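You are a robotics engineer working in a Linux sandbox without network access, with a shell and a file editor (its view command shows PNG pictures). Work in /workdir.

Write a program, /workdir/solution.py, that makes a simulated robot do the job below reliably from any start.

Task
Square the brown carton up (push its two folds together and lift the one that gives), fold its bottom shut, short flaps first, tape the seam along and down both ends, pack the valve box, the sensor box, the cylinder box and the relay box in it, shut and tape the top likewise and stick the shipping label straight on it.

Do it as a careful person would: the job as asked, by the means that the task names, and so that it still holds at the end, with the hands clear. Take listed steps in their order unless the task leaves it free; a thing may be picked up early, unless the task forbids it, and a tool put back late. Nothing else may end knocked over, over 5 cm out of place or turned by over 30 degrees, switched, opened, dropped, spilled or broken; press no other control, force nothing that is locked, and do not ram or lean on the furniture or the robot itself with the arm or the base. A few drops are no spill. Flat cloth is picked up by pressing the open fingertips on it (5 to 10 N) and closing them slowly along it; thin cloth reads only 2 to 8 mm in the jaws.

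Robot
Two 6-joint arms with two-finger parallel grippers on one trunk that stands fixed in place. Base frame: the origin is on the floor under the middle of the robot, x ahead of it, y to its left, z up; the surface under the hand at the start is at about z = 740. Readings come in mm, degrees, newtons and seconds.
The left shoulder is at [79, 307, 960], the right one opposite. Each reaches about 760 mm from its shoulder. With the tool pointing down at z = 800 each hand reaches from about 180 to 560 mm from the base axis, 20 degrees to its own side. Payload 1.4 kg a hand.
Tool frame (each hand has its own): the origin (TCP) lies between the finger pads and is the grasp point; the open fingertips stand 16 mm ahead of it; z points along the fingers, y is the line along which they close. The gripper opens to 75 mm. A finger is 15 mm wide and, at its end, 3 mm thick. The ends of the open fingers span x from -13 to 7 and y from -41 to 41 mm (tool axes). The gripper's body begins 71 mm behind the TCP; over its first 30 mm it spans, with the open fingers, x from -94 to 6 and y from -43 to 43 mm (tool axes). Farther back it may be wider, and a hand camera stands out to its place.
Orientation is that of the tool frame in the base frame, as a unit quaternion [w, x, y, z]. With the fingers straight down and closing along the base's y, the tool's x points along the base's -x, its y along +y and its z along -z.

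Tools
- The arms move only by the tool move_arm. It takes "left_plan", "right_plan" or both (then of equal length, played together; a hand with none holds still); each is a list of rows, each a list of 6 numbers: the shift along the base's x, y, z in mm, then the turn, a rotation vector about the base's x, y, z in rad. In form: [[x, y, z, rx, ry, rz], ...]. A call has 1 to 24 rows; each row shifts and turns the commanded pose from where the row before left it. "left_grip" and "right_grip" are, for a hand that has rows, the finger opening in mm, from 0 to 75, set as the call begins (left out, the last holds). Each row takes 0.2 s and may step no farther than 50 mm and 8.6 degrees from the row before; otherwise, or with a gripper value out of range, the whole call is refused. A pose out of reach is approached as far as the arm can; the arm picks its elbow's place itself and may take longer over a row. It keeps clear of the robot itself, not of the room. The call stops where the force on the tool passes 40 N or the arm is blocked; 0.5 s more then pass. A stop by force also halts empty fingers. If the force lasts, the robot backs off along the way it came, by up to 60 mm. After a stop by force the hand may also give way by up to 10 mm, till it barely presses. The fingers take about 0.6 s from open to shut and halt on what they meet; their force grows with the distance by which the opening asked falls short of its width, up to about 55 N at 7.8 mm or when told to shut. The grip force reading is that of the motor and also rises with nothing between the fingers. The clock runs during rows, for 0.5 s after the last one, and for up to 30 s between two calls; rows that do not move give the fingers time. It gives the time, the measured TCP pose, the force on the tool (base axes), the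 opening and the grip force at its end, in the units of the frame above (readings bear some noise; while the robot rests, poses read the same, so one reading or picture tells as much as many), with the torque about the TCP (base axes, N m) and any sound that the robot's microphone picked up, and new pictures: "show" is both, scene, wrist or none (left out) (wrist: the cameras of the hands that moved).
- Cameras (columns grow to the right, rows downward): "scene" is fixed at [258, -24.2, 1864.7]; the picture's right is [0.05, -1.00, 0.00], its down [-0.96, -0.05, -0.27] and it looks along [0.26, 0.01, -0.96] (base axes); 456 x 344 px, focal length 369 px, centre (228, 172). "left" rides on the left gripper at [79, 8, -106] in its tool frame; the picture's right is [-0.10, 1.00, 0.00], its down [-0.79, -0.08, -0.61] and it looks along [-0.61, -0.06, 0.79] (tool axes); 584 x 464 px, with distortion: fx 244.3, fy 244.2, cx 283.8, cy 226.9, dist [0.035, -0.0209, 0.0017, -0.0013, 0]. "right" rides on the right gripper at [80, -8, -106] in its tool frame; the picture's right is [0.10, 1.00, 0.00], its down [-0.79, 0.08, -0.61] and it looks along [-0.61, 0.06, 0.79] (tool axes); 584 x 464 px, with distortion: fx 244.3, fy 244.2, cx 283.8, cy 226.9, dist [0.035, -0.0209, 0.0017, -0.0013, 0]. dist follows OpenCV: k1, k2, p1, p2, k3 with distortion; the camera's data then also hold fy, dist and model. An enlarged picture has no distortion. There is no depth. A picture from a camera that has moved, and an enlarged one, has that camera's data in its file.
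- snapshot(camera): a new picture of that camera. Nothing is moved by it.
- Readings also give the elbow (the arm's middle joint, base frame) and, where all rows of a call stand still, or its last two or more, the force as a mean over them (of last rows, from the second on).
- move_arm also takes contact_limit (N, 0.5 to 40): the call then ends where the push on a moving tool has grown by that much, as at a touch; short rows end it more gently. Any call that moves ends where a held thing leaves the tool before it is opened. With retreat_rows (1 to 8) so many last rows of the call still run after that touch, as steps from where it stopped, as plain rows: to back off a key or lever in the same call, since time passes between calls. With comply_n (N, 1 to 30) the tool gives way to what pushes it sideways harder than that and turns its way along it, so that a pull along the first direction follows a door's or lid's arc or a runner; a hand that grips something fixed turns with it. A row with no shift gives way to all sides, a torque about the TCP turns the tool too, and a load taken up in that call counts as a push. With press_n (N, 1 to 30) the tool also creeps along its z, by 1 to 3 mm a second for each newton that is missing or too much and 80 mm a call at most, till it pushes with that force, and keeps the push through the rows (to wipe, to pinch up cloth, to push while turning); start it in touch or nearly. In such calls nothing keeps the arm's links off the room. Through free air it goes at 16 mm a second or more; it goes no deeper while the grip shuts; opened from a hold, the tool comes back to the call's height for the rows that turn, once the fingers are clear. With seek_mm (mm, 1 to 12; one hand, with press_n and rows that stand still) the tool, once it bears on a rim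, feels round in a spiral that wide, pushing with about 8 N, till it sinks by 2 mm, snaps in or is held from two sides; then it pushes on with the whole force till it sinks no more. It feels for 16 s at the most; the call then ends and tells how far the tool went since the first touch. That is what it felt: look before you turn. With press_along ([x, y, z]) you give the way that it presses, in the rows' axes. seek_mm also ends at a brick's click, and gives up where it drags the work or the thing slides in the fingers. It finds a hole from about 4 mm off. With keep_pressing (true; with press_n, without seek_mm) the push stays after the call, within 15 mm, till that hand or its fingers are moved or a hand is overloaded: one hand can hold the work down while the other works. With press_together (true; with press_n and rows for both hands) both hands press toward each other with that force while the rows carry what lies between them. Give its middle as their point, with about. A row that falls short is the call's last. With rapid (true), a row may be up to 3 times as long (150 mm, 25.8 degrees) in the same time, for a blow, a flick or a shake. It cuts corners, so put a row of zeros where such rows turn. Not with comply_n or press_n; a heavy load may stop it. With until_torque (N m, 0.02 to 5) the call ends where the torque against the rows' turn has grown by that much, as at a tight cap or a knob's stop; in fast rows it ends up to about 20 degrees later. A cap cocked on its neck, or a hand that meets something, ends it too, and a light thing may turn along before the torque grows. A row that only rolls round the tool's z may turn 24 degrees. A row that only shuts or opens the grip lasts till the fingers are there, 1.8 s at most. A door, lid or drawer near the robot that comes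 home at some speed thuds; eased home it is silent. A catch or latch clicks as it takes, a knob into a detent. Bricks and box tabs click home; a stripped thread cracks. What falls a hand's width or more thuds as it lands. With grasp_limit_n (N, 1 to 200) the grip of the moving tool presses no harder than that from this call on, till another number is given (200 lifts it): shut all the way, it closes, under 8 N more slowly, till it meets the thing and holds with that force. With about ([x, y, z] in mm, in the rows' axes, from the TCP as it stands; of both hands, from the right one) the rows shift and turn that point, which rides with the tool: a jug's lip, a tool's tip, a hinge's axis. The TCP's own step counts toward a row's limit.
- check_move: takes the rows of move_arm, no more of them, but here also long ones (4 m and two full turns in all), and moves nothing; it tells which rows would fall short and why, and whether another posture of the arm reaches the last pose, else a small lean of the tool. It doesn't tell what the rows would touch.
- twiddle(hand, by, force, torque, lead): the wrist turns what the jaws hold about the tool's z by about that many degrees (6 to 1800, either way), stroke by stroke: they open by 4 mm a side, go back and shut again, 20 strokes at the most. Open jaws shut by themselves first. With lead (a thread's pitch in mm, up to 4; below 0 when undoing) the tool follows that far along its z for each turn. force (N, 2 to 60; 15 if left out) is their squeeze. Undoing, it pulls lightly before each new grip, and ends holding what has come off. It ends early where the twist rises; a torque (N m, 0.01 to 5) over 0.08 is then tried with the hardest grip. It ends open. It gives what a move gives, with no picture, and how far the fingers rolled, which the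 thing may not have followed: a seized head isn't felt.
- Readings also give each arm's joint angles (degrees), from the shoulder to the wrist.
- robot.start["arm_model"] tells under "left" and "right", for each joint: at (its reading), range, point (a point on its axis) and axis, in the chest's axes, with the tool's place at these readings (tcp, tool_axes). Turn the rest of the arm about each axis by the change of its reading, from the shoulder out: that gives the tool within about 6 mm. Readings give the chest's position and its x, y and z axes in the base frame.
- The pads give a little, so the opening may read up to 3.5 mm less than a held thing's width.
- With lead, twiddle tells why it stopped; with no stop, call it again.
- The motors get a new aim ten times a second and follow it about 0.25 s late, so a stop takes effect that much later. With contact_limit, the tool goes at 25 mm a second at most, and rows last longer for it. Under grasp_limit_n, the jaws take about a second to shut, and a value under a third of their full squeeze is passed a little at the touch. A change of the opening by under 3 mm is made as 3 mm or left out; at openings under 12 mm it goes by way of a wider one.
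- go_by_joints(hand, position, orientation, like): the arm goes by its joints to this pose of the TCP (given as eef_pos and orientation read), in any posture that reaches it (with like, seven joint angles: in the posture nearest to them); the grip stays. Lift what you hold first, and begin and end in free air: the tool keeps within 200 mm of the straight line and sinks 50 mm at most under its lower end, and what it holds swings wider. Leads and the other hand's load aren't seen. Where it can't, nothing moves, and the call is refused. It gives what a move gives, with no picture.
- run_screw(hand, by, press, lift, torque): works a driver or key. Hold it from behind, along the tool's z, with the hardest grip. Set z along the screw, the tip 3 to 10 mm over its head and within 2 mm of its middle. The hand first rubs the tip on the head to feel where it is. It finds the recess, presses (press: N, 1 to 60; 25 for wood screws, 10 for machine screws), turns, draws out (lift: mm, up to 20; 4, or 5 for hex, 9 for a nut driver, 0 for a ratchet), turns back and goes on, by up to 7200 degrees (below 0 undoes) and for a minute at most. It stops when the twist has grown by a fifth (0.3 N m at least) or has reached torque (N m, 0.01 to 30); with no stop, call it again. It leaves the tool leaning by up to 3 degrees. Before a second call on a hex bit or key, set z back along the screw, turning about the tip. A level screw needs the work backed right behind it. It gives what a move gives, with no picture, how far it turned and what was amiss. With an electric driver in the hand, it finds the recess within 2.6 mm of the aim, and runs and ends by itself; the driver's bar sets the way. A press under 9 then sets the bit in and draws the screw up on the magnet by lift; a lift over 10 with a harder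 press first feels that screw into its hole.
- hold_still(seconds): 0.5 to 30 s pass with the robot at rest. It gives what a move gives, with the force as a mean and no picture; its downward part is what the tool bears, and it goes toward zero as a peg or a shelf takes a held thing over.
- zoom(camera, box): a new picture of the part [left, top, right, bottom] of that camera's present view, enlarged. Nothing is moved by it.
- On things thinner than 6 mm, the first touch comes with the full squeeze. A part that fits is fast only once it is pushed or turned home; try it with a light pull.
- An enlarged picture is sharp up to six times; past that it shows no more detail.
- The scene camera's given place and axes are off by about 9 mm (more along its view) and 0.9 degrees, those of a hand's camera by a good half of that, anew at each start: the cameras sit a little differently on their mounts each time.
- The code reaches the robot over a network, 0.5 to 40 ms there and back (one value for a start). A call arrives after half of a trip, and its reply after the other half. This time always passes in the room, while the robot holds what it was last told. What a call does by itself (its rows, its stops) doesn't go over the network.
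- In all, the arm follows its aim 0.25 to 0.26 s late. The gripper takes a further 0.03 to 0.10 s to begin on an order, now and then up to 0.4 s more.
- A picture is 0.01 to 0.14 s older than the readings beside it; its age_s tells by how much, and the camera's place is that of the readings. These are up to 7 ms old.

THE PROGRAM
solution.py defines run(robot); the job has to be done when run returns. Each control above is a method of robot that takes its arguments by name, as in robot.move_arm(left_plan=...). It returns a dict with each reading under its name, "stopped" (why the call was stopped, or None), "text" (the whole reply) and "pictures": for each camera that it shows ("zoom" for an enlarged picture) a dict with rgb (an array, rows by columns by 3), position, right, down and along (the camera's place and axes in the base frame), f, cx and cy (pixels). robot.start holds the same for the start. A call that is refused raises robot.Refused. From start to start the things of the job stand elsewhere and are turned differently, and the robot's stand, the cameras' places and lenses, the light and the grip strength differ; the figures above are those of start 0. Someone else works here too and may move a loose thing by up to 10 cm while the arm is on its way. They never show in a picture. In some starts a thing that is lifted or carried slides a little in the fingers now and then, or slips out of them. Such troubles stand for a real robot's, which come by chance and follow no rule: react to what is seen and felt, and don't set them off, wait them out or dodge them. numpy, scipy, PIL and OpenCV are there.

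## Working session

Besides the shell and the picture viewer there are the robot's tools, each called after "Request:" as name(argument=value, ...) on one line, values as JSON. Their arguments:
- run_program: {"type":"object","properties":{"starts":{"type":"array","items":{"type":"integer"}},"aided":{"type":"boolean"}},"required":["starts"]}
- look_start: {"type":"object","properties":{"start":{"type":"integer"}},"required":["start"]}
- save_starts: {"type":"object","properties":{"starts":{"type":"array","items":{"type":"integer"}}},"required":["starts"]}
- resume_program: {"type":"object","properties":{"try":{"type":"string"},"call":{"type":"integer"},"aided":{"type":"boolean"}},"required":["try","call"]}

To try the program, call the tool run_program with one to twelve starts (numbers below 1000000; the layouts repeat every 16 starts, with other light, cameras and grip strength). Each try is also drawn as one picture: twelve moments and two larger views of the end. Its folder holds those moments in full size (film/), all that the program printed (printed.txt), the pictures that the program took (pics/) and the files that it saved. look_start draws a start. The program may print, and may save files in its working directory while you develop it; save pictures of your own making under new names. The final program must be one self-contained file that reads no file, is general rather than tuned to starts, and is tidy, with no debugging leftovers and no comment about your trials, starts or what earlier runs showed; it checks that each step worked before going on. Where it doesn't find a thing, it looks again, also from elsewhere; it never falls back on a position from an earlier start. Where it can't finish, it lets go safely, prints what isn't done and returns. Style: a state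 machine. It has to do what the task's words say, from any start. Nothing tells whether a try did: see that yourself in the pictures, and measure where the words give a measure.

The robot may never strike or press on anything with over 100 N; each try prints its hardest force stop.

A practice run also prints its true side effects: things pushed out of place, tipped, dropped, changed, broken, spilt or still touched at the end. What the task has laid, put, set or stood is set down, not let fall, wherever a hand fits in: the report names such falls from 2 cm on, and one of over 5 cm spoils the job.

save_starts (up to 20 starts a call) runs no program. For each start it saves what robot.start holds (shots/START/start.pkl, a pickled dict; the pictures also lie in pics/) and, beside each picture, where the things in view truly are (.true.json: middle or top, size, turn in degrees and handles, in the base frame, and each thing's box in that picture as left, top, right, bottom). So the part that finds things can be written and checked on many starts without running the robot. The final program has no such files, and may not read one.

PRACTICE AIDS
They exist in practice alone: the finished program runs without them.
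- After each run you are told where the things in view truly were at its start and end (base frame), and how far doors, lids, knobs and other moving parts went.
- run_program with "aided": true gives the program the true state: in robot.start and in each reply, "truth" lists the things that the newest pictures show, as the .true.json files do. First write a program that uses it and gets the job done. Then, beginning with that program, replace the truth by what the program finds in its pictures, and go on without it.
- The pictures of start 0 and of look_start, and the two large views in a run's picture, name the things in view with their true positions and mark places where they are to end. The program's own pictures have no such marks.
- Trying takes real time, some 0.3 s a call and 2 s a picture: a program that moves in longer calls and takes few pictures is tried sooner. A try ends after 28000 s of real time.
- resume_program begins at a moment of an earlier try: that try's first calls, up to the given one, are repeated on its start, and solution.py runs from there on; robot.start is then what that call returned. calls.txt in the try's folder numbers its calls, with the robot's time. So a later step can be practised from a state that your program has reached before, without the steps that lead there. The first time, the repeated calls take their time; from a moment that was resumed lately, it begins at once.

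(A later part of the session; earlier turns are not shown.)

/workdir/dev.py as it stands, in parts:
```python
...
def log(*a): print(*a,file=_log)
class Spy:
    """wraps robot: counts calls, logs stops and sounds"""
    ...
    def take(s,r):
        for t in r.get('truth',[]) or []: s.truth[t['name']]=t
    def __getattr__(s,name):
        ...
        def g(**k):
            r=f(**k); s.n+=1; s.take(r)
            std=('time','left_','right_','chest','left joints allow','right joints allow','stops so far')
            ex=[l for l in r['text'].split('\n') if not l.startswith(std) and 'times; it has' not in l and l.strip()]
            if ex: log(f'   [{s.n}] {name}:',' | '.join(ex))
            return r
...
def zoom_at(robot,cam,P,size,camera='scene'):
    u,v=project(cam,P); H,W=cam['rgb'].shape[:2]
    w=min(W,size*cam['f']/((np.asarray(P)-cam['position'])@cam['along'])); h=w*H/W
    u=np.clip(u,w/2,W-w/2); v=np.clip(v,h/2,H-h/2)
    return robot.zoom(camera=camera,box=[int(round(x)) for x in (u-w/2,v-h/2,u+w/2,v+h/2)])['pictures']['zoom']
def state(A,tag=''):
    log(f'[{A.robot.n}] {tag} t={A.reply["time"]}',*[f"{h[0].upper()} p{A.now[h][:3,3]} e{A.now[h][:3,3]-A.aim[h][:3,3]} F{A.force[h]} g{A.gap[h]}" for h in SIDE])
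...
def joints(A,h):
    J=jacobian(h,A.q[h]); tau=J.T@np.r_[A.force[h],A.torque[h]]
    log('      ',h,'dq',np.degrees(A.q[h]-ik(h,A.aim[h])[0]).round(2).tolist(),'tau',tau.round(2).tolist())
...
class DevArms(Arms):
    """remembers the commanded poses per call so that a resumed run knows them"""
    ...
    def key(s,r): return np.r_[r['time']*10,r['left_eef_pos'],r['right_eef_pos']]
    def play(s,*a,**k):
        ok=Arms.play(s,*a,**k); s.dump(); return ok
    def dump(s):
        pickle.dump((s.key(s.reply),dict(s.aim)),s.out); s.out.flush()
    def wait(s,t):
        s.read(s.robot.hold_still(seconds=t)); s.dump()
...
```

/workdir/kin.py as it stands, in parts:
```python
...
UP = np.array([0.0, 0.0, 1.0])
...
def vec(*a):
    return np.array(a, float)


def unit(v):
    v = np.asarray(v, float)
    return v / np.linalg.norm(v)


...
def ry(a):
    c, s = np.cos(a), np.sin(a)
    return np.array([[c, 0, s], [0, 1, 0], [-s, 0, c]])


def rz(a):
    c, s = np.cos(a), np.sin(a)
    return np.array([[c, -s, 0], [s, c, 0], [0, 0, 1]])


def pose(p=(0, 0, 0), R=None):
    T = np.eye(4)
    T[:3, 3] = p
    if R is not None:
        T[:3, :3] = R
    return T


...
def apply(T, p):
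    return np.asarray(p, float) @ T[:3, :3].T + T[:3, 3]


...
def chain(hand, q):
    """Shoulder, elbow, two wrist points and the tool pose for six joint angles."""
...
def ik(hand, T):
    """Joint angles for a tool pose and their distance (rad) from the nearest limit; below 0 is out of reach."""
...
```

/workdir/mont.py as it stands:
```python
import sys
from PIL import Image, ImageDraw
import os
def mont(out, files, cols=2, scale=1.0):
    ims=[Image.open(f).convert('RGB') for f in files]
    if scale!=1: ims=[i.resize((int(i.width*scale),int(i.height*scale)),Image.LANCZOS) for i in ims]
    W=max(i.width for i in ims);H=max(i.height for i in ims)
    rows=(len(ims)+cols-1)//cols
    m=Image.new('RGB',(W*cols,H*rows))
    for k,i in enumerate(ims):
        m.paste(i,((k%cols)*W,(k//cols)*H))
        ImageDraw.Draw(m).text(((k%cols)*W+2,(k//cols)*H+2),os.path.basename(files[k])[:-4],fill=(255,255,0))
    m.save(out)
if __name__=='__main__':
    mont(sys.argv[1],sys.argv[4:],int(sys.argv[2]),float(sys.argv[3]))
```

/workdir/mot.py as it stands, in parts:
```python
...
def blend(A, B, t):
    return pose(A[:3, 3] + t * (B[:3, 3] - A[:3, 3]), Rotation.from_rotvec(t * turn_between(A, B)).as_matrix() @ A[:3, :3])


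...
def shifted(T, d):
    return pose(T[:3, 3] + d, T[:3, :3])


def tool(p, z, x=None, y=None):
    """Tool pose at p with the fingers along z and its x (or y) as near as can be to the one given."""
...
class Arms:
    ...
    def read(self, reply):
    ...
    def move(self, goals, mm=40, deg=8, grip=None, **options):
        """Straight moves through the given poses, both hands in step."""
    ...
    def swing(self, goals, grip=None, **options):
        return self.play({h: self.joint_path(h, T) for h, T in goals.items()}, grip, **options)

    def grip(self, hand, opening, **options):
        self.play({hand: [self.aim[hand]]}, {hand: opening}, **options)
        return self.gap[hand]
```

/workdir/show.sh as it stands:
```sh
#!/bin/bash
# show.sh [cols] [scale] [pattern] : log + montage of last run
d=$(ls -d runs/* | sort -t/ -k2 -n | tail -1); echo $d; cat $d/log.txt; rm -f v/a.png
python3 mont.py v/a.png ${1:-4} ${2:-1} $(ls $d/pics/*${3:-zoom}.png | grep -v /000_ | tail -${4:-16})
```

```bash
cd /workdir && cat > carton.py <<'E'
from mot import *

HALF_L, HALF_W, BOARD = 110.0, 75.0, 3.5
HINGE = {"left": 47.0, "right": 47.0, "front": 50.7, "back": 50.7}
FLAP = 76.0


def carton_plates(shear=np.pi / 2, flaps=None):
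    """Middle, half edges and outward normal of each panel; x runs to the left wall, y to the back wall, z to the top."""
    c, s = np.cos(shear), np.sin(shear)
    walls = {"front": (vec(HALF_W * c, -HALF_W * s, 0), vec(0, -1, 0), HALF_L),
             "back": (vec(-HALF_W * c, HALF_W * s, 0), vec(0, 1, 0), HALF_L),
             "left": (vec(HALF_L, 0, 0), vec(s, c, 0), HALF_W),
             "right": (vec(-HALF_L, 0, 0), vec(-s, -c, 0), HALF_W)}
    plates = {}
    for name, (mid, out, half) in walls.items():
        mid, along = mid + out * BOARD / 2, np.cross(UP, out)
        plates[name, 0] = (mid, half * along, HINGE[name] * UP, out)
        for end in (1, -1):
            a = (flaps or {}).get((name, end), 0.0)
            reach = FLAP / 2 * (np.cos(a) * end * UP - np.sin(a) * out)
            plates[name, end] = (mid + end * HINGE[name] * UP + reach, (half - 3) * along, reach, np.cos(a) * out + np.sin(a) * end * UP)
    return plates
E
cat >> dev.py <<'E'
from carton import *
from scipy.optimize import least_squares
class TrueCarton:
    def __init__(s,robot): s.robot=robot; s.T=None; s.shear=np.radians(2); s.flaps={}; s.fresh=set()
    def key(s,n):
        w=n.split()[2:]
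        return ('front',0) if not w else (w[0],{'wall':0,'top':1,'bottom':-1}[w[1]])
    def update(s,reply=None):
        reply=reply or s.robot.last
        ts=[t for t in reply['truth'] if t['name'].startswith('brown carton')]
        pts=[]; s.fresh=set(); ang=None; shear=None
        for t in ts:
            if 'inside' in t['name']: pts.append((None,vec(*t['top']))); continue
            k=s.key(t['name']); pts.append((k,vec(*t['centre']))); s.fresh.add(k)
            if k[1]: s.flaps[k]=np.radians(t['now'])
            elif k[0]!='front': shear=np.radians(180-t['now'] if k[0]=='back' else t['now'])
        def fit(sh):
            P=carton_plates(sh,s.flaps)
            M=np.array([P[k][0] if k else P['front',0][0]+vec(0,76.7,-45) for k,_ in pts]); W=np.array([p for _,p in pts])
            R=Rotation.align_vectors(W-W.mean(0),M-M.mean(0))[0].as_matrix(); T=pose(W.mean(0)-R@M.mean(0),R)
            return np.sqrt(((apply(T,M)-W)**2).sum(1).mean()),sh,T
        if len(pts)<3: log('   few truth',len(pts)); return s
        s.err,s.shear,s.T=fit(shear) if shear is not None else min((fit(a) for a in np.radians(np.arange(2,179))),key=lambda r:r[0]+.01*abs(r[1]-s.shear))
        return s
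    def plate(s,*k):
        m,a,b,n=carton_plates(s.shear,s.flaps)[k]; R=s.T[:3,:3]
        return apply(s.T,m),R@a,R@b,R@n
    def say(s,tag=''):
        s.update(); R=s.T[:3,:3]
        f=' '.join(f"{k[0][0]}{'t' if k[1]>0 else 'b'}{'=' if k in s.fresh else '~'}{np.degrees(a):.0f}" for k,a in sorted(s.flaps.items(),key=lambda x:(x[0][1],x[0][0])) if abs(a)>.03)
        log(f"[{s.robot.n}] {tag} carton {s.T[:3,3].round(0)} yaw {np.degrees(np.arctan2(R[1,0],R[0,0])):.0f} cant {np.degrees(np.arcsin(R[2,0])):.0f} roll {np.degrees(np.arctan2(R[2,1],R[2,2])):.0f} shear {np.degrees(s.shear):.0f} {f}"+(f' err {s.err:.1f}' if s.err>2 else ''))
        return s
E
python3 - <<'E'
s=open('/workdir/dev.py').read()
s=s.replace("        for t in r.get('truth',[]) or []: s.truth[t['name']]=t","        if r.get('truth'): s.last=r\n        for t in r.get('truth',[]) or []: s.truth[t['name']]=t")
s=s.replace("std=('time',","std=('taken','time',")
open('/workdir/dev.py','w').write(s)
E
cat > solution.py <<'E'
import sys; sys.path.insert(0,'/workdir')
from dev import *
def run(robot):
    robot=Spy(robot); A=DevArms(robot); cam=robot.snapshot(camera='scene')['pictures']['scene']
    C=TrueCarton(robot).say()
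    m,a,b,n=C.plate('back',-1)
    P=m+b*0.3+vec(0,-10,0)
    z=unit(vec(1,.15,-.12))
    T=tool(P,z,x=vec(0,-1,0))
    for dy in (0,100,200):
        for dx in (-50,0): log(dx,dy,np.degrees(ik('right',shifted(T,vec(dx,dy,0)))[0]))
E
cat > t.py <<'E'
from dev import *
for P in (vec(320,-220,830),vec(270,-220,830),vec(320,-90,893),vec(320,10,850),vec(400,-220,830),vec(350,-220,830)):
  for yaw in (0,20,40):
    for dn in (5,25):
      z=rz(np.radians(yaw))@ry(np.radians(dn))[:,0]
      q,m=ik('right',tool(P,z,x=vec(0,-1,0)))
      print(P,yaw,dn,np.degrees(q).round(0),round(np.degrees(m)),chain('right',q)[2].round(0))
E
python3 t.py
```

```text
[ 320. -220.  830.] 0 5 [  53.   78.  167. -146.  142.  -83.] -58 [ 110. -234.  855.]
[ 320. -220.  830.] 0 25 [ 49.  29. 175. -78. 133. -64.] 0 [ 129. -221.  943.]
[ 320. -220.  830.] 20 5 [  36.   99.  170. -174.  106.  -87.] -86 [  90. -279.  853.]
[ 320. -220.  830.] 20 25 [  34.   48.  184. -116.  102.  -75.] -28 [ 111. -267.  938.]
[ 320. -220.  830.] 40 5 [   4.  102.  170. -176.   54.  -89.] -88 [  92. -298.  856.]
[ 320. -220.  830.] 40 25 [   9.   37.  185. -103.   62.  -85.] -15 [ 118. -291.  949.]
[ 270. -220.  830.] 0 5 [  70.   85.  170. -151.  160.  -76.] -63 [  80. -243.  863.]
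[ 270. -220.  830.] 0 25 [ 64.  22. 179. -64. 145. -49.] -4 [  98. -221.  955.]
[ 270. -220.  830.] 20 5 [  59. -242.  170.  169.  128.  -84.] -154 [  61. -298.  854.]
[ 270. -220.  830.] 20 25 [  51.  115.  190. -187.  118.  -67.] -99 [  76. -280.  942.]
[ 270. -220.  830.] 40 5 [   8. -232.  169.  159.   58.  -89.] -144 [  42. -302.  855.]
[ 270. -220.  830.] 40 25 [  15. -182.  191.  108.   67.  -82.] -94 [  69. -298.  948.]
[320. -90. 893.] 0 5 [ 70.  35. 152. -83. 159. -77.] 5 [ 129. -113.  926.]
[320. -90. 893.] 0 25 [ 67.  12. 144. -16. 146. -46.] 31 [ 150.  -90. 1020.]
[320. -90. 893.] 20 5 [  65.   39.  165. -107.  135.  -83.] -19 [ 119. -172.  918.]
[320. -90. 893.] 20 25 [ 62.   3. 160. -40. 127. -60.] 15 [ 137. -155. 1009.]
[320. -90. 893.] 40 5 [  53.   46.  174. -124.  103.  -85.] -36 [ 120. -221.  917.]
[320. -90. 893.] 40 25 [ 51.  -6. 168. -47. 100. -66.] 7 [ 140. -203. 1008.]
[320.  10. 850.] 0 5 [ 75.  50. 127. -68. 164. -72.] 14 [136. -14. 888.]
[320.  10. 850.] 0 25 [ 73.  35. 119.  -6. 150. -36.] 28 [158.  16. 983.]
[320.  10. 850.] 20 5 [ 73.  50. 141. -93. 143. -82.] -5 [128. -75. 877.]
[320.  10. 850.] 20 25 [ 71.  28. 139. -40. 134. -54.] 36 [146. -56. 970.]
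[320.  10. 850.] 40 5 [  66.   52.  151. -108.  116.  -83.] -20 [ 135. -130.  875.]
[320.  10. 850.] 40 25 [ 64.  23. 150. -56. 111. -60.] 25 [ 154. -110.  967.]
[ 400. -220.  830.] 0 5 [  35.   64.  157. -125.  125.  -86.] -37 [ 174. -219.  852.]
[ 400. -220.  830.] 0 25 [ 33.  30. 162. -73. 120. -75.] 13 [ 195. -211.  936.]
[ 400. -220.  830.] 20 5 [  21.   71.  163. -139.   91.  -88.] -51 [ 161. -262.  852.]
[ 400. -220.  830.] 20 25 [ 21.  30. 168. -83.  91. -81.] 5 [ 183. -253.  938.]
[ 400. -220.  830.] 40 5 [   2.   69.  163. -135.   52.  -90.] -47 [ 172. -296.  856.]
[ 400. -220.  830.] 40 25 [  5.  24. 167. -71.  59. -87.] 8 [ 199. -287.  950.]
[ 350. -220.  830.] 0 5 [  45.   72.  164. -139.  135.  -85.] -51 [ 132. -228.  854.]
[ 350. -220.  830.] 0 25 [ 42.  29. 170. -77. 127. -69.] 5 [ 152. -218.  939.]
[ 350. -220.  830.] 20 5 [  28.   87.  168. -160.   98.  -87.] -72 [ 115. -270.  852.]
[ 350. -220.  830.] 20 25 [ 27.  36. 178. -99.  97. -78.] -11 [ 137. -260.  938.]
[ 350. -220.  830.] 40 5 [   3.   87.  169. -159.   53.  -90.] -71 [ 122. -297.  856.]
[ 350. -220.  830.] 40 25 [  7.  26. 178. -85.  60. -86.] -3 [ 148. -289.  950.]
```

```bash
cd /workdir && cat > solution.py <<'E'
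import sys; sys.path.insert(0,'/workdir')
from dev import *
def run(robot):
    robot=Spy(robot); A=DevArms(robot); cam=robot.snapshot(camera='scene')['pictures']['scene']
    C=TrueCarton(robot).say()
    def shot(): zoom_at(robot,cam,vec(420,-130,850),520)
    m,a,b,n=C.plate('back',-1)
    dn=np.radians(32)
    z=ry(dn)[:,0]; edge=m+b+vec(0,45,0)
    T=tool(edge+14*z,z,x=vec(0,-1,0))
    log(np.degrees(ik('right',T)[0]),np.degrees(ik('right',T@pose(vec(0,0,-50)))[0]))
    A.move({'right':shifted(A.aim['right'],vec(0,0,80)),'left':shifted(A.aim['left'],vec(0,30,150))})
    A.swing({'right':shifted(T@pose(vec(0,0,-50)),vec(0,0,70)),'left':tool(vec(380,200,1000),-UP,x=vec(-1,0,0))},grip={'right':60})
    A.move({'right':[T@pose(vec(0,0,-50)),T]},mm=15); C.say('in'); shot()
    A.grip('right',0); state(A); C.say('pinched')
    # stand it up: far edge stays on the table
    path=[]
    for al in range(10,91,10):
        al=np.radians(al); zz=ry(max(al,dn+al*.3))[:,0]
        h=740+253*np.sin(al)+88*np.cos(al)+5
        e=vec(edge[0]+(470-edge[0])*al/(np.pi/2),edge[1]+60*al/(np.pi/2),h)
        path.append(tool(e+14*zz,zz,x=vec(0,-1,0)))
    for k in (0,3,6):
        A.move({'right':path[k:k+3]},mm=20,deg=5); state(A); C.say('up'); shot()
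    A.move({'right':shifted(A.aim['right'],vec(0,0,20))},mm=10); C.say('hang')
    A.move({'right':shifted(A.aim['right'],vec(0,0,-30))},mm=10); C.say('down'); state(A)
    A.grip('right',30); C.say('let go')
    A.move({'right':shifted(A.aim['right'],vec(0,0,50))},mm=10); A.wait(3); C.say('free'); shot()
E
```

```text
(no output)
```

Request:
resume_program(try="010_start5", call=22, aided=true)

```text
start 5: the program ran to its end; ended at 54 s after 18 calls; force stops 0; side effects: pk carton back bottom is still touched; picture: runs/023_start5/film.png
truly, at the start (base frame, mm): brown carton middle [420.0, -105.0, 742.0], turned -90.0 degrees; valve box middle [462.0, 112.0, 758.0], turned 30.0 degrees; brown carton inside top [375.0, -105.0, 818.0], turned -90.0 degrees; sensor box middle [295.0, 196.0, 754.0], turned 174.0 degrees; cylinder box middle [303.0, 260.0, 756.0], turned 0.0 degrees; relay box middle [389.0, 335.0, 757.0], turned -121.0 degrees; shipping label middle [565.0, 110.0, 815.0], turned -90.0 degrees; brown carton left bottom flap middle [335.0, -70.0, 748.0], turned to 0.0 degrees (shut 90.0, open 0.0); brown carton front bottom flap middle [331.0, -105.0, 742.0], turned to 0.0 degrees (shut 90.0, open 0.0); brown carton left wall middle [420.0, -70.0, 748.0], turned to 2.0 degrees (shut 90.0, open 0.0); brown carton back bottom flap middle [331.0, -255.0, 751.0], turned to 0.0 degrees (shut 90.0, open 0.0); brown carton left top flap middle [505.0, -70.0, 748.0], turned to 0.0 degrees (shut 90.0, open 0.0); brown carton front top flap middle [509.0, -105.0, 742.0], turned to 0.0 degrees (shut 90.0, open 0.0); brown carton back wall middle [420.0, -255.0, 751.0], turned to 178.0 degrees (shut 90.0, open 0.0); label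 feeder middle [596.0, 110.0, 777.0], turned -90.0 degrees; brown carton back top flap middle [509.0, -255.0, 751.0], turned to 0.0 degrees (shut 90.0, open 0.0)
truly, at the end (base frame, mm): brown carton middle [412.0, -31.0, 866.0], turned -87.0 degrees; valve box middle [462.0, 112.0, 758.0], turned 30.0 degrees; sensor box middle [295.0, 196.0, 754.0], turned 174.0 degrees; cylinder box middle [303.0, 260.0, 756.0], turned 0.0 degrees; relay box middle [389.0, 335.0, 757.0], turned -121.0 degrees; shipping label middle [565.0, 110.0, 815.0], turned -90.0 degrees; brown carton back bottom flap middle [478.0, -166.0, 956.0], turned to 0.6 degrees (shut 90.0, open 0.0); brown carton right bottom flap middle [448.0, -209.0, 952.0], turned to -0.9 degrees (shut 90.0, open 0.0); brown carton front bottom flap middle [411.0, -31.0, 955.0], turned to 0.2 degrees (shut 90.0, open 0.0); brown carton back wall middle [480.0, -166.0, 867.0], turned to 157.9 degrees (shut 90.0, open 0.0); brown carton left bottom flap middle [441.0, 12.0, 952.0], turned to 0.0 degrees (shut 90.0, open 0.0); brown carton right wall middle [450.0, -209.0, 867.0], turned to 22.1 degrees (shut 90.0, open 0.0); brown carton left wall middle [442.0, 12.0, 867.0], turned to 22.1 degrees (shut 90.0, open 0.0); brown carton back top flap middle [481.0, -166.0, 778.0], turned to -0.4 degrees (shut 90.0, open 0.0); brown carton right top flap middle [451.0, -209.0, 782.0], turned to 0.8 degrees (shut 90.0, open 0.0); brown carton front top flap middle [414.0, -30.0, 778.0], turned to 1.1 degrees (shut 90.0, open 0.0)
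truly, parts that move: brown carton left bottom flap turns from 90 (shut) to 0 (open) degrees: 0 at the start, 0 to 0 on the way, 0 at the end; brown carton front bottom flap turns from 90 (shut) to 0 (open) degrees: 0 at the start, 0 to 0.2 on the way, 0.2 at the end; brown carton left wall turns from 90 (shut) to 0 (open) degrees: 2 at the start, 2 to 89.6 on the way, 22.1 at the end; brown carton back bottom flap turns from 90 (shut) to 0 (open) degrees: 0 at the start, -16.2 to 6.1 on the way, 0.6 at the end; brown carton left top flap turns from 90 (shut) to 0 (open) degrees: 0 at the start, 0 to 1.8 on the way, 1.4 at the end; brown carton front top flap turns from 90 (shut) to 0 (open) degrees: 0 at the start, 0 to 3.3 on the way, 1.1 at the end; brown carton back wall turns from 90 (shut) to 0 (open) degrees: 178 at the start, 90.4 to 178 on the way, 157.9 at the end; brown carton back top flap turns from 90 (shut) to 0 (open) degrees: 0 at the start, -0.5 to 0 on the way, -0.4 at the end
```

```bash
cd /workdir && ./show.sh 3 1.2 zoom 6
```

```text
runs/023_start5
[1]  carton [ 423. -150.  787.] yaw 91 cant 0 roll 90 shear 35 
[ 58.3  16.5 162.8 -39.4 136.2 -49.4] [ 69.4   1.7 163.  -14.1 142.5 -35.4]
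[4] in carton [ 423. -151.  786.] yaw 91 cant 0 roll 90 shear 35 
[6]  t=40.6 L p[370.6 195.  987.2] e[ -9.4  -5.  -12.8] F[ 0.8 -0.3 -1.6] g0.0 R p[ 312.1 -169.3  828.2] e[ 3. -0.  4.] F[-1.4 -0.6  1. ] g2.9
[6] pinched carton [ 418. -142.  777.] yaw 90 cant -2 roll 104 shear 2 bb=-16 ft=3
[7]  t=42.7 L p[370.6 195.1 987.2] e[ -9.4  -4.9 -12.8] F[ 0.7 -0.9 -0.7] g0.0 R p[ 364.2 -151.9  930.6] e[-1.2 -2.6 -7.9] F[-2.5 -0.8 -4.2] g2.7
[7] up carton [ 440. -130.  837.] yaw 92 cant -3 roll 123 shear 18 bb=-9 ft=2
[9]  t=44.4 L p[370.7 195.1 987.3] e[ -9.3  -4.9 -12.7] F[ 0.5 -0.5 -1.6] g0.0 R p[ 417.3 -131.7  993.3] e[-2.1 -2.4 -2.7] F[-7.2 -4.8 -4.4] g2.6
[9] up carton [ 442. -117.  872.] yaw 93 cant -2 roll 145 shear 32 bb=-6
   [11] move_arm: right hand out of reach, approached as far as the arm can: row 6 (row 6: joint 4 at its end (1 is at the shoulder); short by 12.0 mm and 5.0 degrees)
[11]  t=46.2 L p[370.7 195.2 987.4] e[ -9.3  -4.8 -12.6] F[ 0.9 -1.6 -0.7] g0.0 R p[ 461.3 -116.   990.4] e[0. 0. 0.] F[-7.7 -4.  -4.5] g2.6
[11] up carton [ 438. -100.  872.] yaw 93 cant 0 roll 168 shear 30 bb=-6
   [13] move_arm: right hand out of reach, approached as far as the arm can: row 1 (row 1: joint 4 at its end (1 is at the shoulder); short by 7.0 mm and 0.0 degrees)
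[13] hang carton [ 436. -101.  872.] yaw 93 cant -0 roll 169 shear 30 bb=-6
[14] down carton [442. -99. 867.] yaw 93 cant 0 roll 180 shear 21 bb=6 rb=-4 ft=3
[14]  t=48.0 L p[370.7 195.2 987.4] e[ -9.3  -4.8 -12.6] F[ 0.3 -0.6 -0.7] g0.0 R p[ 463.2 -119.7  977.9] e[ 3.1 -2.8 17.1] F[10.2  5.4 11.7] g2.6
[15] let go carton [445. -99. 867.] yaw 93 cant 0 roll 179 shear 21 ft=2
   [16] move_arm: right hand out of reach, approached as far as the arm can: row 4 (row 4: joint 4 at its end (1 is at the shoulder); short by 7.0 mm and 0.0 degrees)
[17] free carton [446. -98. 867.] yaw 93 cant -0 roll 179 shear 22 
```

View /workdir/v/a.png

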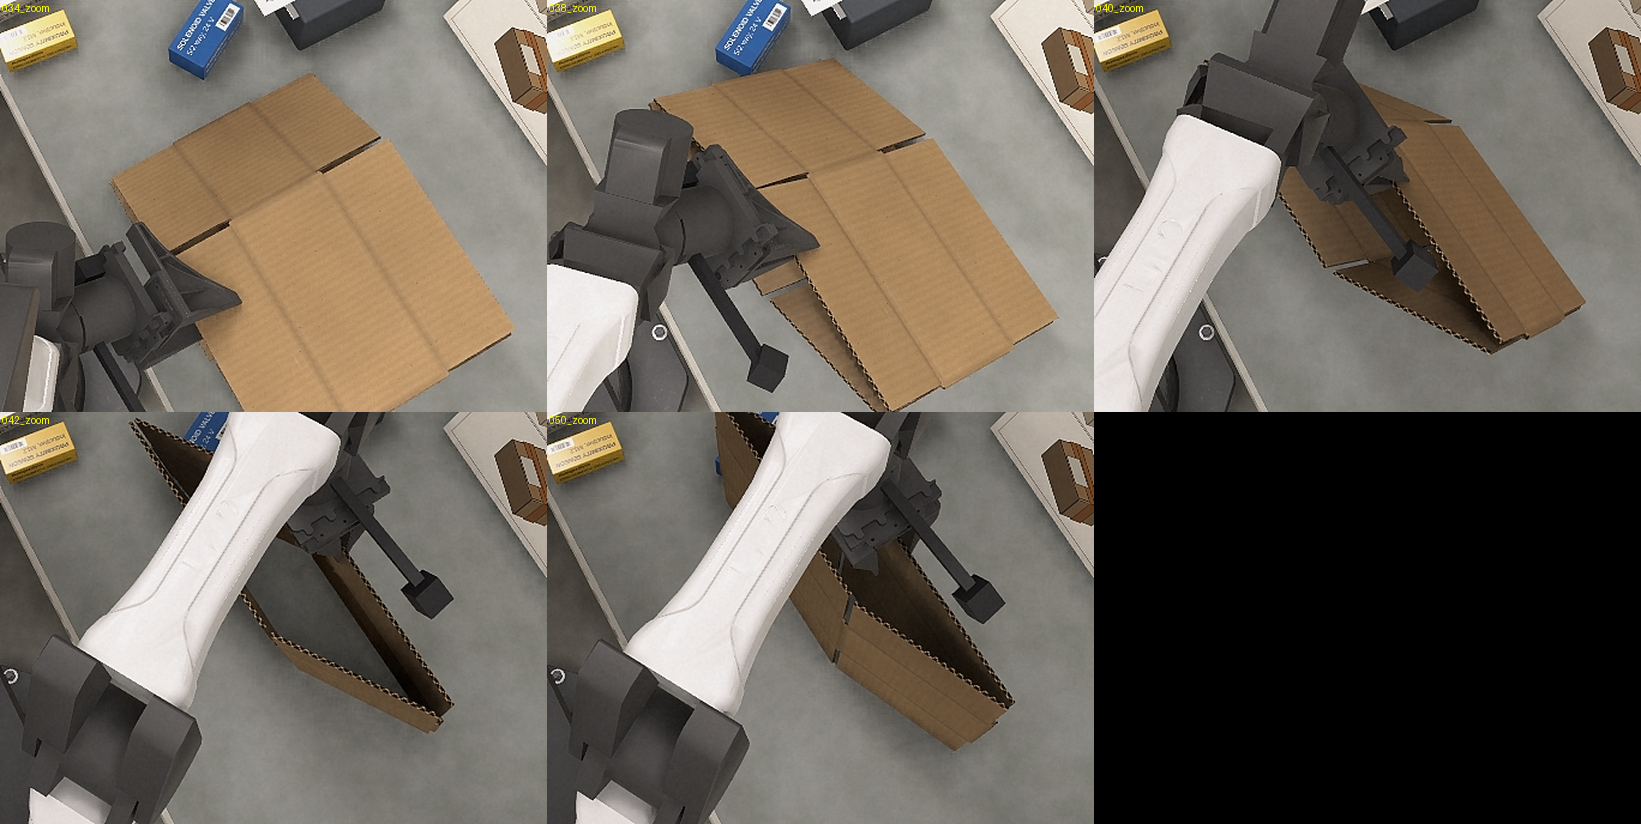

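```bash
cd /workdir && tail -3 runs/023_start5/calls.txt; cat > solution.py <<'E'
import sys; sys.path.insert(0,'/workdir')
from dev import *
def run(robot):
    robot=Spy(robot); A=DevArms(robot); cam=robot.snapshot(camera='scene')['pictures']['scene']
    C=TrueCarton(robot).say()
    def shot(): zoom_at(robot,cam,vec(420,-130,880),520)
    m,a,b,n=C.plate('back',-1)
    P=m+unit(a)*70; P[2]=972
    A.move({'right':tool(P,-UP,x=a)},mm=15); A.grip('right',0); C.say('back held')
    m,a,b,n=C.plate('left',-1)
    hinge=m+a*75/72; hinge[2]=968
    T0=tool(hinge-unit(a)*105,-UP,x=-a); s0=C.shear
    def at(deg):
        R=pose(hinge,rz(np.radians(deg)-s0))@pose(-hinge)
        return R@T0
    for d in (22,60,90,125,150): log(d,np.degrees(ik('left',at(d))[0]))
    pre=tool(T0[:3,3]+vec(0,0,55),-UP+.6*unit(a)+vec(.2,0,0),x=-a); log(ik('left',pre))
    A.swing({'left':tool(vec(420,150,1060),vec(.5,-.3,-1),x=-a)},grip={'left':36})
    A.move({'left':[pre,shifted(blend(pre,T0,.5),vec(0,0,-12)),T0]},mm=15); A.grip('left',0); state(A); C.say('left held')
    for d in (90,110,130,150):
        cur=np.degrees(C.shear)
        A.move({'left':[at(x) for x in np.linspace(cur,d,10)]},mm=25); C.say(f'to {d}'); joints(A,'left')
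        if d==130: shot()
        back=d-35
        A.move({'left':[at(x) for x in np.linspace(d,back,5)]},mm=25); C.say(f'back {back}')
        A.grip('left',75); A.wait(2); C.say('open')
        A.grip('left',0); C.update()
    A.move({'left':[at(x) for x in np.linspace(115,90,5)]},mm=25); C.say('90'); shot()
E
```

```text
38 50.3 s move_arm
39 53.8 s hold_still
40 53.8 s zoom
```

Request:
resume_program(try="023_start5", call=39, aided=true)

```text
start 5: the program ran to its end; ended at 91 s after 29 calls; force stops 0; side effects: pk carton back bottom is still touched; pk carton right bottom is still touched; pk carton front bottom is still touched; picture: runs/024_start5/film.png
truly, at the start (base frame, mm): brown carton middle [420.0, -105.0, 742.0], turned -90.0 degrees; valve box middle [462.0, 112.0, 758.0], turned 30.0 degrees; brown carton inside top [375.0, -105.0, 818.0], turned -90.0 degrees; sensor box middle [295.0, 196.0, 754.0], turned 174.0 degrees; cylinder box middle [303.0, 260.0, 756.0], turned 0.0 degrees; relay box middle [389.0, 335.0, 757.0], turned -121.0 degrees; shipping label middle [565.0, 110.0, 815.0], turned -90.0 degrees; brown carton left bottom flap middle [335.0, -70.0, 748.0], turned to 0.0 degrees (shut 90.0, open 0.0); brown carton front bottom flap middle [331.0, -105.0, 742.0], turned to 0.0 degrees (shut 90.0, open 0.0); brown carton left wall middle [420.0, -70.0, 748.0], turned to 2.0 degrees (shut 90.0, open 0.0); brown carton back bottom flap middle [331.0, -255.0, 751.0], turned to 0.0 degrees (shut 90.0, open 0.0); brown carton left top flap middle [505.0, -70.0, 748.0], turned to 0.0 degrees (shut 90.0, open 0.0); brown carton front top flap middle [509.0, -105.0, 742.0], turned to 0.0 degrees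 (shut 90.0, open 0.0); brown carton back wall middle [420.0, -255.0, 751.0], turned to 178.0 degrees (shut 90.0, open 0.0); label feeder middle [596.0, 110.0, 777.0], turned -90.0 degrees; brown carton back top flap middle [509.0, -255.0, 751.0], turned to 0.0 degrees (shut 90.0, open 0.0)
truly, at the end (base frame, mm): brown carton middle [468.0, -33.0, 866.0], turned -86.0 degrees; valve box middle [478.0, 120.0, 758.0], turned 41.0 degrees; brown carton inside top [543.0, -26.0, 912.0], turned -86.0 degrees; sensor box middle [295.0, 196.0, 754.0], turned 174.0 degrees; cylinder box middle [303.0, 260.0, 756.0], turned 0.0 degrees; shipping label middle [565.0, 110.0, 815.0], turned -90.0 degrees; brown carton right bottom flap middle [479.0, -216.0, 953.0], turned to -6.7 degrees (shut 90.0, open 0.0); brown carton back bottom flap middle [487.0, -180.0, 957.0], turned to -1.0 degrees (shut 90.0, open 0.0); brown carton front bottom flap middle [431.0, -35.0, 930.0], turned to -66.6 degrees (shut 90.0, open 0.0); brown carton left bottom flap middle [471.0, 4.0, 950.0], turned to -1.3 degrees (shut 90.0, open 0.0); brown carton right wall middle [485.0, -217.0, 869.0], turned to 2.0 degrees (shut 90.0, open 0.0); brown carton back wall middle [489.0, -182.0, 868.0], turned to 178.0 degrees (shut 90.0, open 0.0); brown carton left wall middle [472.0, 3.0, 865.0], turned to 2.0 degrees (shut 90.0, open 0.0); brown carton right top flap middle [486.0, -218.0, 784.0], turned to -1.4 degrees (shut 90.0, open 0.0); brown carton left top flap middle [473.0, 1.0, 780.0], turned to 1.5 degrees (shut 90.0, open 0.0); brown carton front top flap middle [458.0, -35.0, 778.0], turned to -17.9 degrees (shut 90.0, open 0.0)
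truly, parts that move: brown carton left bottom flap turns from 90 (shut) to 0 (open) degrees: 0 at the start, -2.5 to 0.1 on the way, -1.3 at the end; brown carton front bottom flap turns from 90 (shut) to 0 (open) degrees: 0 at the start, -66.6 to 4.5 on the way, -66.6 at the end; brown carton left wall turns from 90 (shut) to 0 (open) degrees: 2 at the start, 2 to 89.6 on the way, 2 at the end; brown carton back bottom flap turns from 90 (shut) to 0 (open) degrees: 0 at the start, -16.2 to 6.1 on the way, -1 at the end; brown carton left top flap turns from 90 (shut) to 0 (open) degrees: 0 at the start, -2.8 to 1.8 on the way, 1.5 at the end; brown carton front top flap turns from 90 (shut) to 0 (open) degrees: 0 at the start, -17.9 to 0 on the way, -17.9 at the end; brown carton back wall turns from 90 (shut) to 0 (open) degrees: 178 at the start, 90.4 to 178 on the way, 178 at the end; brown carton back top flap turns from 90 (shut) to 0 (open) degrees: 0 at the start, -2 to 1.8 on the way, 1.4 at the end
```

```bash
cd /workdir && ./show.sh 3 1.2 zoom 6
```

```text
runs/024_start5
resumed 0.6000000000000654 /workdir/runs/023_start5/aims.pkl
[1]  carton [446. -98. 867.] yaw 93 cant -0 roll 179 shear 22 
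[3] back held carton [ 426. -111.  867.] yaw 97 cant -0 roll -180 shear 29 
22 [ 39.8  61.7  13.8 104.6  90.  -21.4]
60 [ 44.5  61.7  13.8 104.6  90.   21.4]
90 [ 47.4  62.6  13.8 103.6  90.   54.3]
125 [ 48.6  64.2  13.8 102.   90.   90.5]
150 [ 48.   65.3  13.8 100.9  90.  114.9]
(array([ 0.7,  0.2,  1.5,  0.8,  1.6, -0.3]), np.float64(0.5039360694535963))
   [5] move_arm: left hand out of reach, approached as far as the arm can: row 15 (row 15: joint 4 at its end (1 is at the shoulder); short by 3.0 mm and 5.0 degrees)
[6]  t=64.2 L p[ 390.3   18.6 1007.1] e[-1.6 -3.7 -0.8] F[-3.7  3.3 11.9] g0.0 R p[ 480.6 -232.9  967.4] e[-0.9  3.3 -4.6] F[-3.6 -1.1  0.2] g2.6
[6] left held carton [ 432. -110.  867.] yaw 97 cant -0 roll -180 shear 26 bb=-2 fb=4 lb=-2
   [7] move_arm: left hand out of reach, approached as far as the arm can: row 1 (row 1: joint 4 at its end (1 is at the shoulder); short by 16.0 mm and 5.0 degrees)
[7] to 90 carton [ 432. -109.  866.] yaw 97 cant -0 roll -180 shear 25 bb=-2 fb=4 lb=-2
       left dq [-0.02, -0.08, 0.1, -0.04, -0.06, -0.08] tau [0.5, -6.76, -3.72, 0.14, 0.07, 0.01]
   [8] move_arm: left hand out of reach, approached as far as the arm can: row 1 (row 1: joint 4 at its end (1 is at the shoulder); short by 7.0 mm and 4.0 degrees)
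[8] back 55 carton [ 432. -110.  866.] yaw 97 cant -0 roll -180 shear 25 bb=-2 fb=4 lb=-2
[10] open carton [ 430. -109.  867.] yaw 97 cant -0 roll 179 shear 26 bb=-3 fb=-17
   [12] move_arm: left hand out of reach, approached as far as the arm can: row 1 (row 1: joint 4 at its end (1 is at the shoulder); short by 18.0 mm and 6.0 degrees)
[12] to 110 carton [ 435. -110.  866.] yaw 96 cant -0 roll 180 shear 23 bb=-2 fb=-11
       left dq [-0.04, -0.17, 0.31, -0.16, 0.01, 0.09] tau [0.63, -7.66, -3.57, 1.16, -0.14, 0.06]
   [13] move_arm: left hand out of reach, approached as far as the arm can: row 1 (row 1: joint 4 at its end (1 is at the shoulder); short by 8.0 mm and 4.0 degrees)
[13] back 75 carton [ 435. -110.  866.] yaw 96 cant -0 roll 180 shear 23 bb=-2 fb=-11
[15] open carton [ 446. -104.  867.] yaw 97 cant -1 roll -179 shear 13 fb=2
   [17] move_arm: left hand out of reach, approached as far as the arm can: row 1 (row 1: joint 4 at its end (1 is at the shoulder); short by 10.0 mm and 4.0 degrees)
[17] to 130 carton [ 448. -104.  867.] yaw 96 cant -1 roll 179 shear 15 bb=-2 fb=-15
       left dq [-0.01, 0.1, -0.11, 0.04, -0.11, 0.03] tau [0.4, -7.44, -2.1, 2.88, 0.11, 0.28]
   [19] move_arm: left hand out of reach, approached as far as the arm can: row 1 (row 1: joint 4 at its end (1 is at the shoulder); short by 7.0 mm and 4.0 degrees)
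[19] back 95 carton [ 448. -104.  866.] yaw 96 cant -0 roll 179 shear 15 bb=-2 fb=-16
[21] open carton [ 453. -101.  867.] yaw 96 cant -1 roll 180 shear 10 bt=-2
   [23] move_arm: left hand out of reach, approached as far as the arm can: row 1 (row 1: joint 4 at its end (1 is at the shoulder); short by 7.0 mm and 3.0 degrees)
[23] to 150 carton [ 454. -102.  866.] yaw 96 cant -1 roll 178 shear 10 bb=-3 fb=-17
       left dq [0.0, 0.1, -0.13, 0.03, 0.03, 0.0] tau [0.4, -10.06, -5.59, 0.02, 0.38, 0.09]
   [24] move_arm: left hand out of reach, approached as far as the arm can: row 1 (row 1: joint 4 at its end (1 is at the shoulder); short by 8.0 mm and 4.0 degrees)
[24] back 115 carton [ 456. -102.  866.] yaw 97 cant -1 roll 178 shear 10 bb=-3 fb=-15
[26] open carton [464. -99. 867.] yaw 96 cant -1 roll 178 shear 4 bb=-2 fb=-13 rb=-4
   [28] move_arm: left hand out of reach, approached as far as the arm can: row 1 (row 1: joint 4 at its end (1 is at the shoulder); short by 8.0 mm and 4.0 degrees)
[28] 90 carton [ 478. -107.  867.] yaw 94 cant -1 roll 179 shear 2 fb=-66 rb=-7
```

View /workdir/v/a.png

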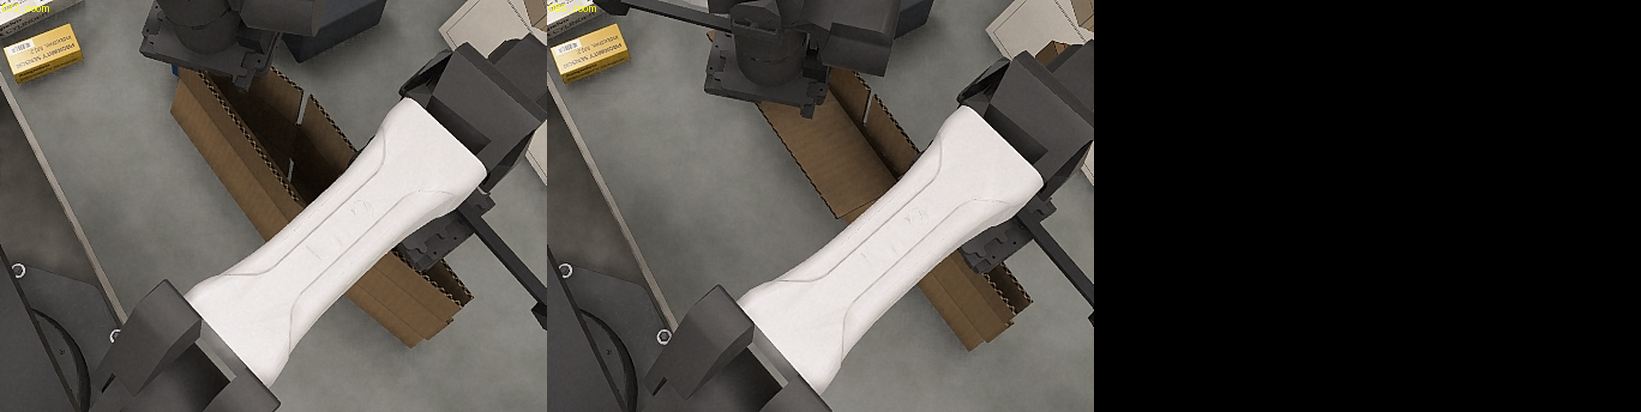

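```bash
cd /workdir && python3 - <<'E'
s=open('/workdir/dev.py').read()
s=s.replace("""    def play(s,*a,**k):
        ok=Arms.play(s,*a,**k); s.dump(); return ok""","""    def play(s,paths,*a,**k):
        for h,p in paths.items():
            for T in p:
                q,m=ik(h,T)
                if m<-0.02 and m<ik(h,s.aim[h])[1]-.02: raise ValueError(f'{h} cannot reach {T[:3,3]} z {T[:3,2]} q {np.degrees(q)}')
        ok=Arms.play(s,paths,*a,**k); s.dump(); return ok""")
open('/workdir/dev.py','w').write(s)
E
cat > solution.py <<'E'
import sys; sys.path.insert(0,'/workdir')
from dev import *
def run(robot):
    robot=Spy(robot); A=DevArms(robot); cam=robot.snapshot(camera='scene')['pictures']['scene']
    C=TrueCarton(robot).say()
    def shot(): zoom_at(robot,cam,vec(420,-80,880),520)
    m,a,b,n=C.plate('back',-1)
    P=m+unit(a)*70; P[2]=972
    A.move({'right':tool(P,-UP-.3*unit(a),x=a)},mm=15); A.grip('right',0); C.say('back held')
    A.move({'right':shifted(A.aim['right'],vec(-50,0,5))},mm=10); A.move({'right':shifted(A.aim['right'],vec(0,0,-4))},mm=10); C.say()
    m,a,b,n=C.plate('front',-1)
    P=m+unit(a)*35; P[2]=975
    T0=tool(P,-UP-.8*unit(a),x=a)
    A.swing({'left':shifted(T0,vec(0,30,80))},grip={'left':30})
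    A.move({'left':[shifted(T0,vec(0,0,45))]},mm=15); e=A.now['left'][:3,3]-A.aim['left'][:3,3]
    A.move({'left':[shifted(T0,-e*vec(1,1,0))]},mm=15); C.say('in'); A.grip('left',0); state(A); C.say('left held')
    if A.gap['left']<1.5: return
    R0=A.aim['right']; s0=C.shear; R=C.T[:3,:3]
    def at(deg):
        s=np.radians(deg); return shifted(R0,R@(150*vec(np.cos(s0)-np.cos(s),np.sin(s)-np.sin(s0),0)))
    cur=np.degrees(s0)
    for d in (90,110,130):
        A.move({'right':[at(x) for x in np.linspace(cur,d,10)]},mm=25); C.say(f'to {d}'); joints(A,'right')
        if d==130: shot()
        cur=d-30
        A.move({'right':[at(x) for x in np.linspace(d,cur,5)]},mm=25); C.say(f'back {cur}')
        A.grip('left',30); A.wait(2); C.say('open')
        if d==130: break
        A.grip('left',0); C.update(); R0=A.aim['right']; s0=C.shear; cur=np.degrees(s0)
    shot()
E
cat > t.py <<'E'
from dev import *
for P in (vec(430,-233,972),vec(510,-100,972),vec(470,0,972)): print(np.degrees(ik('right',tool(P,vec(0,.3,-1),x=vec(0,-1,0)))[0]))
for P in (vec(340,-20,975),vec(340,-20,1020),vec(340,10,1055)): print(np.degrees(ik('left',tool(P,vec(0.1,-.8,-1),x=vec(0,1,0)))[0]))
E
python3 t.py
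```

```text
[  9.4  22.2  78.6  76.5  73.5 -80.2]
[ 23.4  60.8  13.8  98.6  74.7 -65.7]
[ 35.7  61.4  13.8  94.9  76.5 -53.1]
[ 43.5  11.8  97.3  38.9  66.5 -41.7]
[ 43.5  11.8  87.2  49.1  66.5 -41.7]
[ 39.9   8.8  82.4  58.2  64.7 -45.1]
```

Request:
resume_program(try="023_start5", call=39, aided=true)

```text
start 5: the program crashed; ended at 66 s after 9 calls; force stops 0; side effects: pk carton back bottom is still touched; pk carton front bottom is still touched; picture: runs/025_start5/film.png
truly, at the start (base frame, mm): brown carton middle [420.0, -105.0, 742.0], turned -90.0 degrees; valve box middle [462.0, 112.0, 758.0], turned 30.0 degrees; brown carton inside top [375.0, -105.0, 818.0], turned -90.0 degrees; sensor box middle [295.0, 196.0, 754.0], turned 174.0 degrees; cylinder box middle [303.0, 260.0, 756.0], turned 0.0 degrees; relay box middle [389.0, 335.0, 757.0], turned -121.0 degrees; shipping label middle [565.0, 110.0, 815.0], turned -90.0 degrees; brown carton left bottom flap middle [335.0, -70.0, 748.0], turned to 0.0 degrees (shut 90.0, open 0.0); brown carton front bottom flap middle [331.0, -105.0, 742.0], turned to 0.0 degrees (shut 90.0, open 0.0); brown carton left wall middle [420.0, -70.0, 748.0], turned to 2.0 degrees (shut 90.0, open 0.0); brown carton back bottom flap middle [331.0, -255.0, 751.0], turned to 0.0 degrees (shut 90.0, open 0.0); brown carton left top flap middle [505.0, -70.0, 748.0], turned to 0.0 degrees (shut 90.0, open 0.0); brown carton front top flap middle [509.0, -105.0, 742.0], turned to 0.0 degrees (shut 90.0, open 0.0); brown carton back wall middle [420.0, -255.0, 751.0], turned to 178.0 degrees (shut 90.0, open 0.0); label feeder middle [596.0, 110.0, 777.0], turned -90.0 degrees; brown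 carton back top flap middle [509.0, -255.0, 751.0], turned to 0.0 degrees (shut 90.0, open 0.0)
truly, at the end (base frame, mm): brown carton middle [351.0, -46.0, 867.0], turned -83.0 degrees; valve box middle [462.0, 112.0, 758.0], turned 30.0 degrees; brown carton inside top [427.0, -37.0, 911.0], turned -83.0 degrees; sensor box middle [295.0, 196.0, 754.0], turned 174.0 degrees; cylinder box middle [303.0, 260.0, 756.0], turned 0.0 degrees; relay box middle [389.0, 335.0, 757.0], turned -121.0 degrees; shipping label middle [565.0, 110.0, 815.0], turned -90.0 degrees; brown carton front bottom flap middle [350.0, -46.0, 955.0], turned to -0.9 degrees (shut 90.0, open 0.0); brown carton left bottom flap middle [378.0, -1.0, 952.0], turned to -0.2 degrees (shut 90.0, open 0.0); brown carton right bottom flap middle [401.0, -221.0, 951.0], turned to -1.2 degrees (shut 90.0, open 0.0); brown carton back bottom flap middle [430.0, -175.0, 955.0], turned to -0.3 degrees (shut 90.0, open 0.0); brown carton left wall middle [378.0, -1.0, 867.0], turned to 23.0 degrees (shut 90.0, open 0.0); brown carton right wall middle [403.0, -221.0, 866.0], turned to 23.0 degrees (shut 90.0, open 0.0); brown carton back wall middle [430.0, -175.0, 867.0], turned to 157.0 degrees (shut 90.0, open 0.0); brown carton left top flap middle [379.0, 0.0, 782.0], turned to -0.5 degrees (shut 90.0, open 0.0); brown carton right top flap middle [403.0, -220.0, 782.0], turned to 0.8 degrees (shut 90.0, open 0.0)
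truly, parts that move: brown carton left bottom flap turns from 90 (shut) to 0 (open) degrees: 0 at the start, -0.2 to 0.1 on the way, -0.2 at the end; brown carton front bottom flap turns from 90 (shut) to 0 (open) degrees: 0 at the start, -0.9 to 0.2 on the way, -0.9 at the end; brown carton left wall turns from 90 (shut) to 0 (open) degrees: 2 at the start, 2 to 29.3 on the way, 23 at the end; brown carton back bottom flap turns from 90 (shut) to 0 (open) degrees: 0 at the start, -0.9 to 0.6 on the way, -0.3 at the end; brown carton left top flap turns from 90 (shut) to 0 (open) degrees: 0 at the start, -0.5 to 0 on the way, -0.5 at the end; brown carton front top flap turns from 90 (shut) to 0 (open) degrees: 0 at the start, 0 to 1.1 on the way, 1.1 at the end; brown carton back wall turns from 90 (shut) to 0 (open) degrees: 178 at the start, 150.7 to 178 on the way, 157 at the end; brown carton back top flap turns from 90 (shut) to 0 (open) degrees: 0 at the start, -0.4 to 0 on the way, -0.3 at the end
Traceback (most recent call last):
  File "solution.py", line 23, in run
    A.move({'right':[at(x) for x in np.linspace(cur,d,10)]},mm=25); C.say(f'to {d}'); joints(A,'right')
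    ~~~~~~^^^^^^^^^^^^^^^^^^^^^^^^^^^^^^^^^^^^^^^^^^^^^^^^^^^^^^^^
  File "/workdir/mot.py", line 76, in move
    return self.play(paths, grip, **options)
           ~~~~~~~~~^^^^^^^^^^^^^^^^^^^^^^^^
  File "/workdir/dev.py", line 72, in play
    if m<-0.02 and m<ik(h,s.aim[h])[1]-.02: raise ValueError(f'{h} cannot reach {T[:3,3]} z {T[:3,2]} q {np.degrees(q)}')
                                            ^^^^^^^^^^^^^^^^^^^^^^^^^^^^^^^^^^^^^^^^^^^^^^^^^^^^^^^^^^^^^^^^^^^^^^^^^^^^^
ValueError: right cannot reach [ 501.  -145.8  973.4] z [-0.   0.3 -1. ] q [ 18.6  51.   31.1  93.2  73.9 -73.7]
```

```bash
cd /workdir && ./show.sh 3 1.2 zoom 6
```

```text
runs/025_start5
resumed 0.6000000000000654 /workdir/runs/023_start5/aims.pkl
[1]  carton [446. -98. 867.] yaw 93 cant 0 roll 179 shear 22 
[3] back held carton [ 425. -111.  866.] yaw 97 cant -0 roll -180 shear 29 
[5]  carton [ 391. -111.  866.] yaw 97 cant -0 roll 180 shear 23 
[8] in carton [ 391. -111.  867.] yaw 97 cant -0 roll 180 shear 23 
[9]  t=66.0 L p[347.5 -11.6 970.4] e[-11.8  -0.2  -4.6] F[-1.2  1.9  2.2] g2.7 R p[ 435.5 -234.8  970. ] e[ 4.   1.4 -3. ] F[ 4.7 -0.7  2.3] g2.6
[9] left held carton [ 390. -111.  867.] yaw 97 cant 0 roll 180 shear 23 ls: cannot access 'runs/025_start5/pics/*zoom.png': No such file or directory
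Traceback (most recent call last):
  File "/workdir/mont.py", line 15, in <module>
    mont(sys.argv[1],sys.argv[4:],int(sys.argv[2]),float(sys.argv[3]))
    ~~~~^^^^^^^^^^^^^^^^^^^^^^^^^^^^^^^^^^^^^^^^^^^^^^^^^^^^^^^^^^^^^^
  File "/workdir/mont.py", line 7, in mont
    W=max(i.width for i in ims);H=max(i.height for i in ims)
ValueError: max() iterable argument is empty
```

View /workdir/v/a.png

```text
The path /workdir/v/a.png does not exist. Please provide a valid path.
```

```bash
cd /workdir && cat > solution.py <<'E'
import sys; sys.path.insert(0,'/workdir')
from dev import *
def run(robot):
    robot=Spy(robot); A=DevArms(robot); cam=robot.snapshot(camera='scene')['pictures']['scene']
    C=TrueCarton(robot).say()
    def shot(): zoom_at(robot,cam,vec(380,-80,880),520)
    A.move({h:shifted(A.aim[h],vec(-70,-20,0)) for h in SIDE},mm=15); C.say()
    R0=A.aim['right']; L0=A.aim['left']; s0=C.shear; R=C.T[:3,:3]
    def go(a,b):
        D=[R@(150*vec(np.cos(s0)-np.cos(s),np.sin(s)-np.sin(s0),0)) for s in np.radians(np.linspace(a,b,10))]
        A.move({'right':[shifted(R0,d*vec(1,.5,0)) for d in D],'left':[shifted(L0,-d*vec(0,.5,0)) for d in D]},mm=25)
    cur=np.degrees(s0)
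    for d in (90,110,130):
        go(cur,d); C.say(f'to {d}'); joints(A,'right')
        if d==130: shot()
        cur=d-25
        go(d,cur); C.say(f'back {cur}')
        A.grip('left',30); A.wait(2); C.say('open')
        if d==130: break
        A.grip('left',0); C.update(); R0=A.aim['right']; L0=A.aim['left']; s0=C.shear; cur=np.degrees(s0)
    shot()
E
```

```text
(no output)
```

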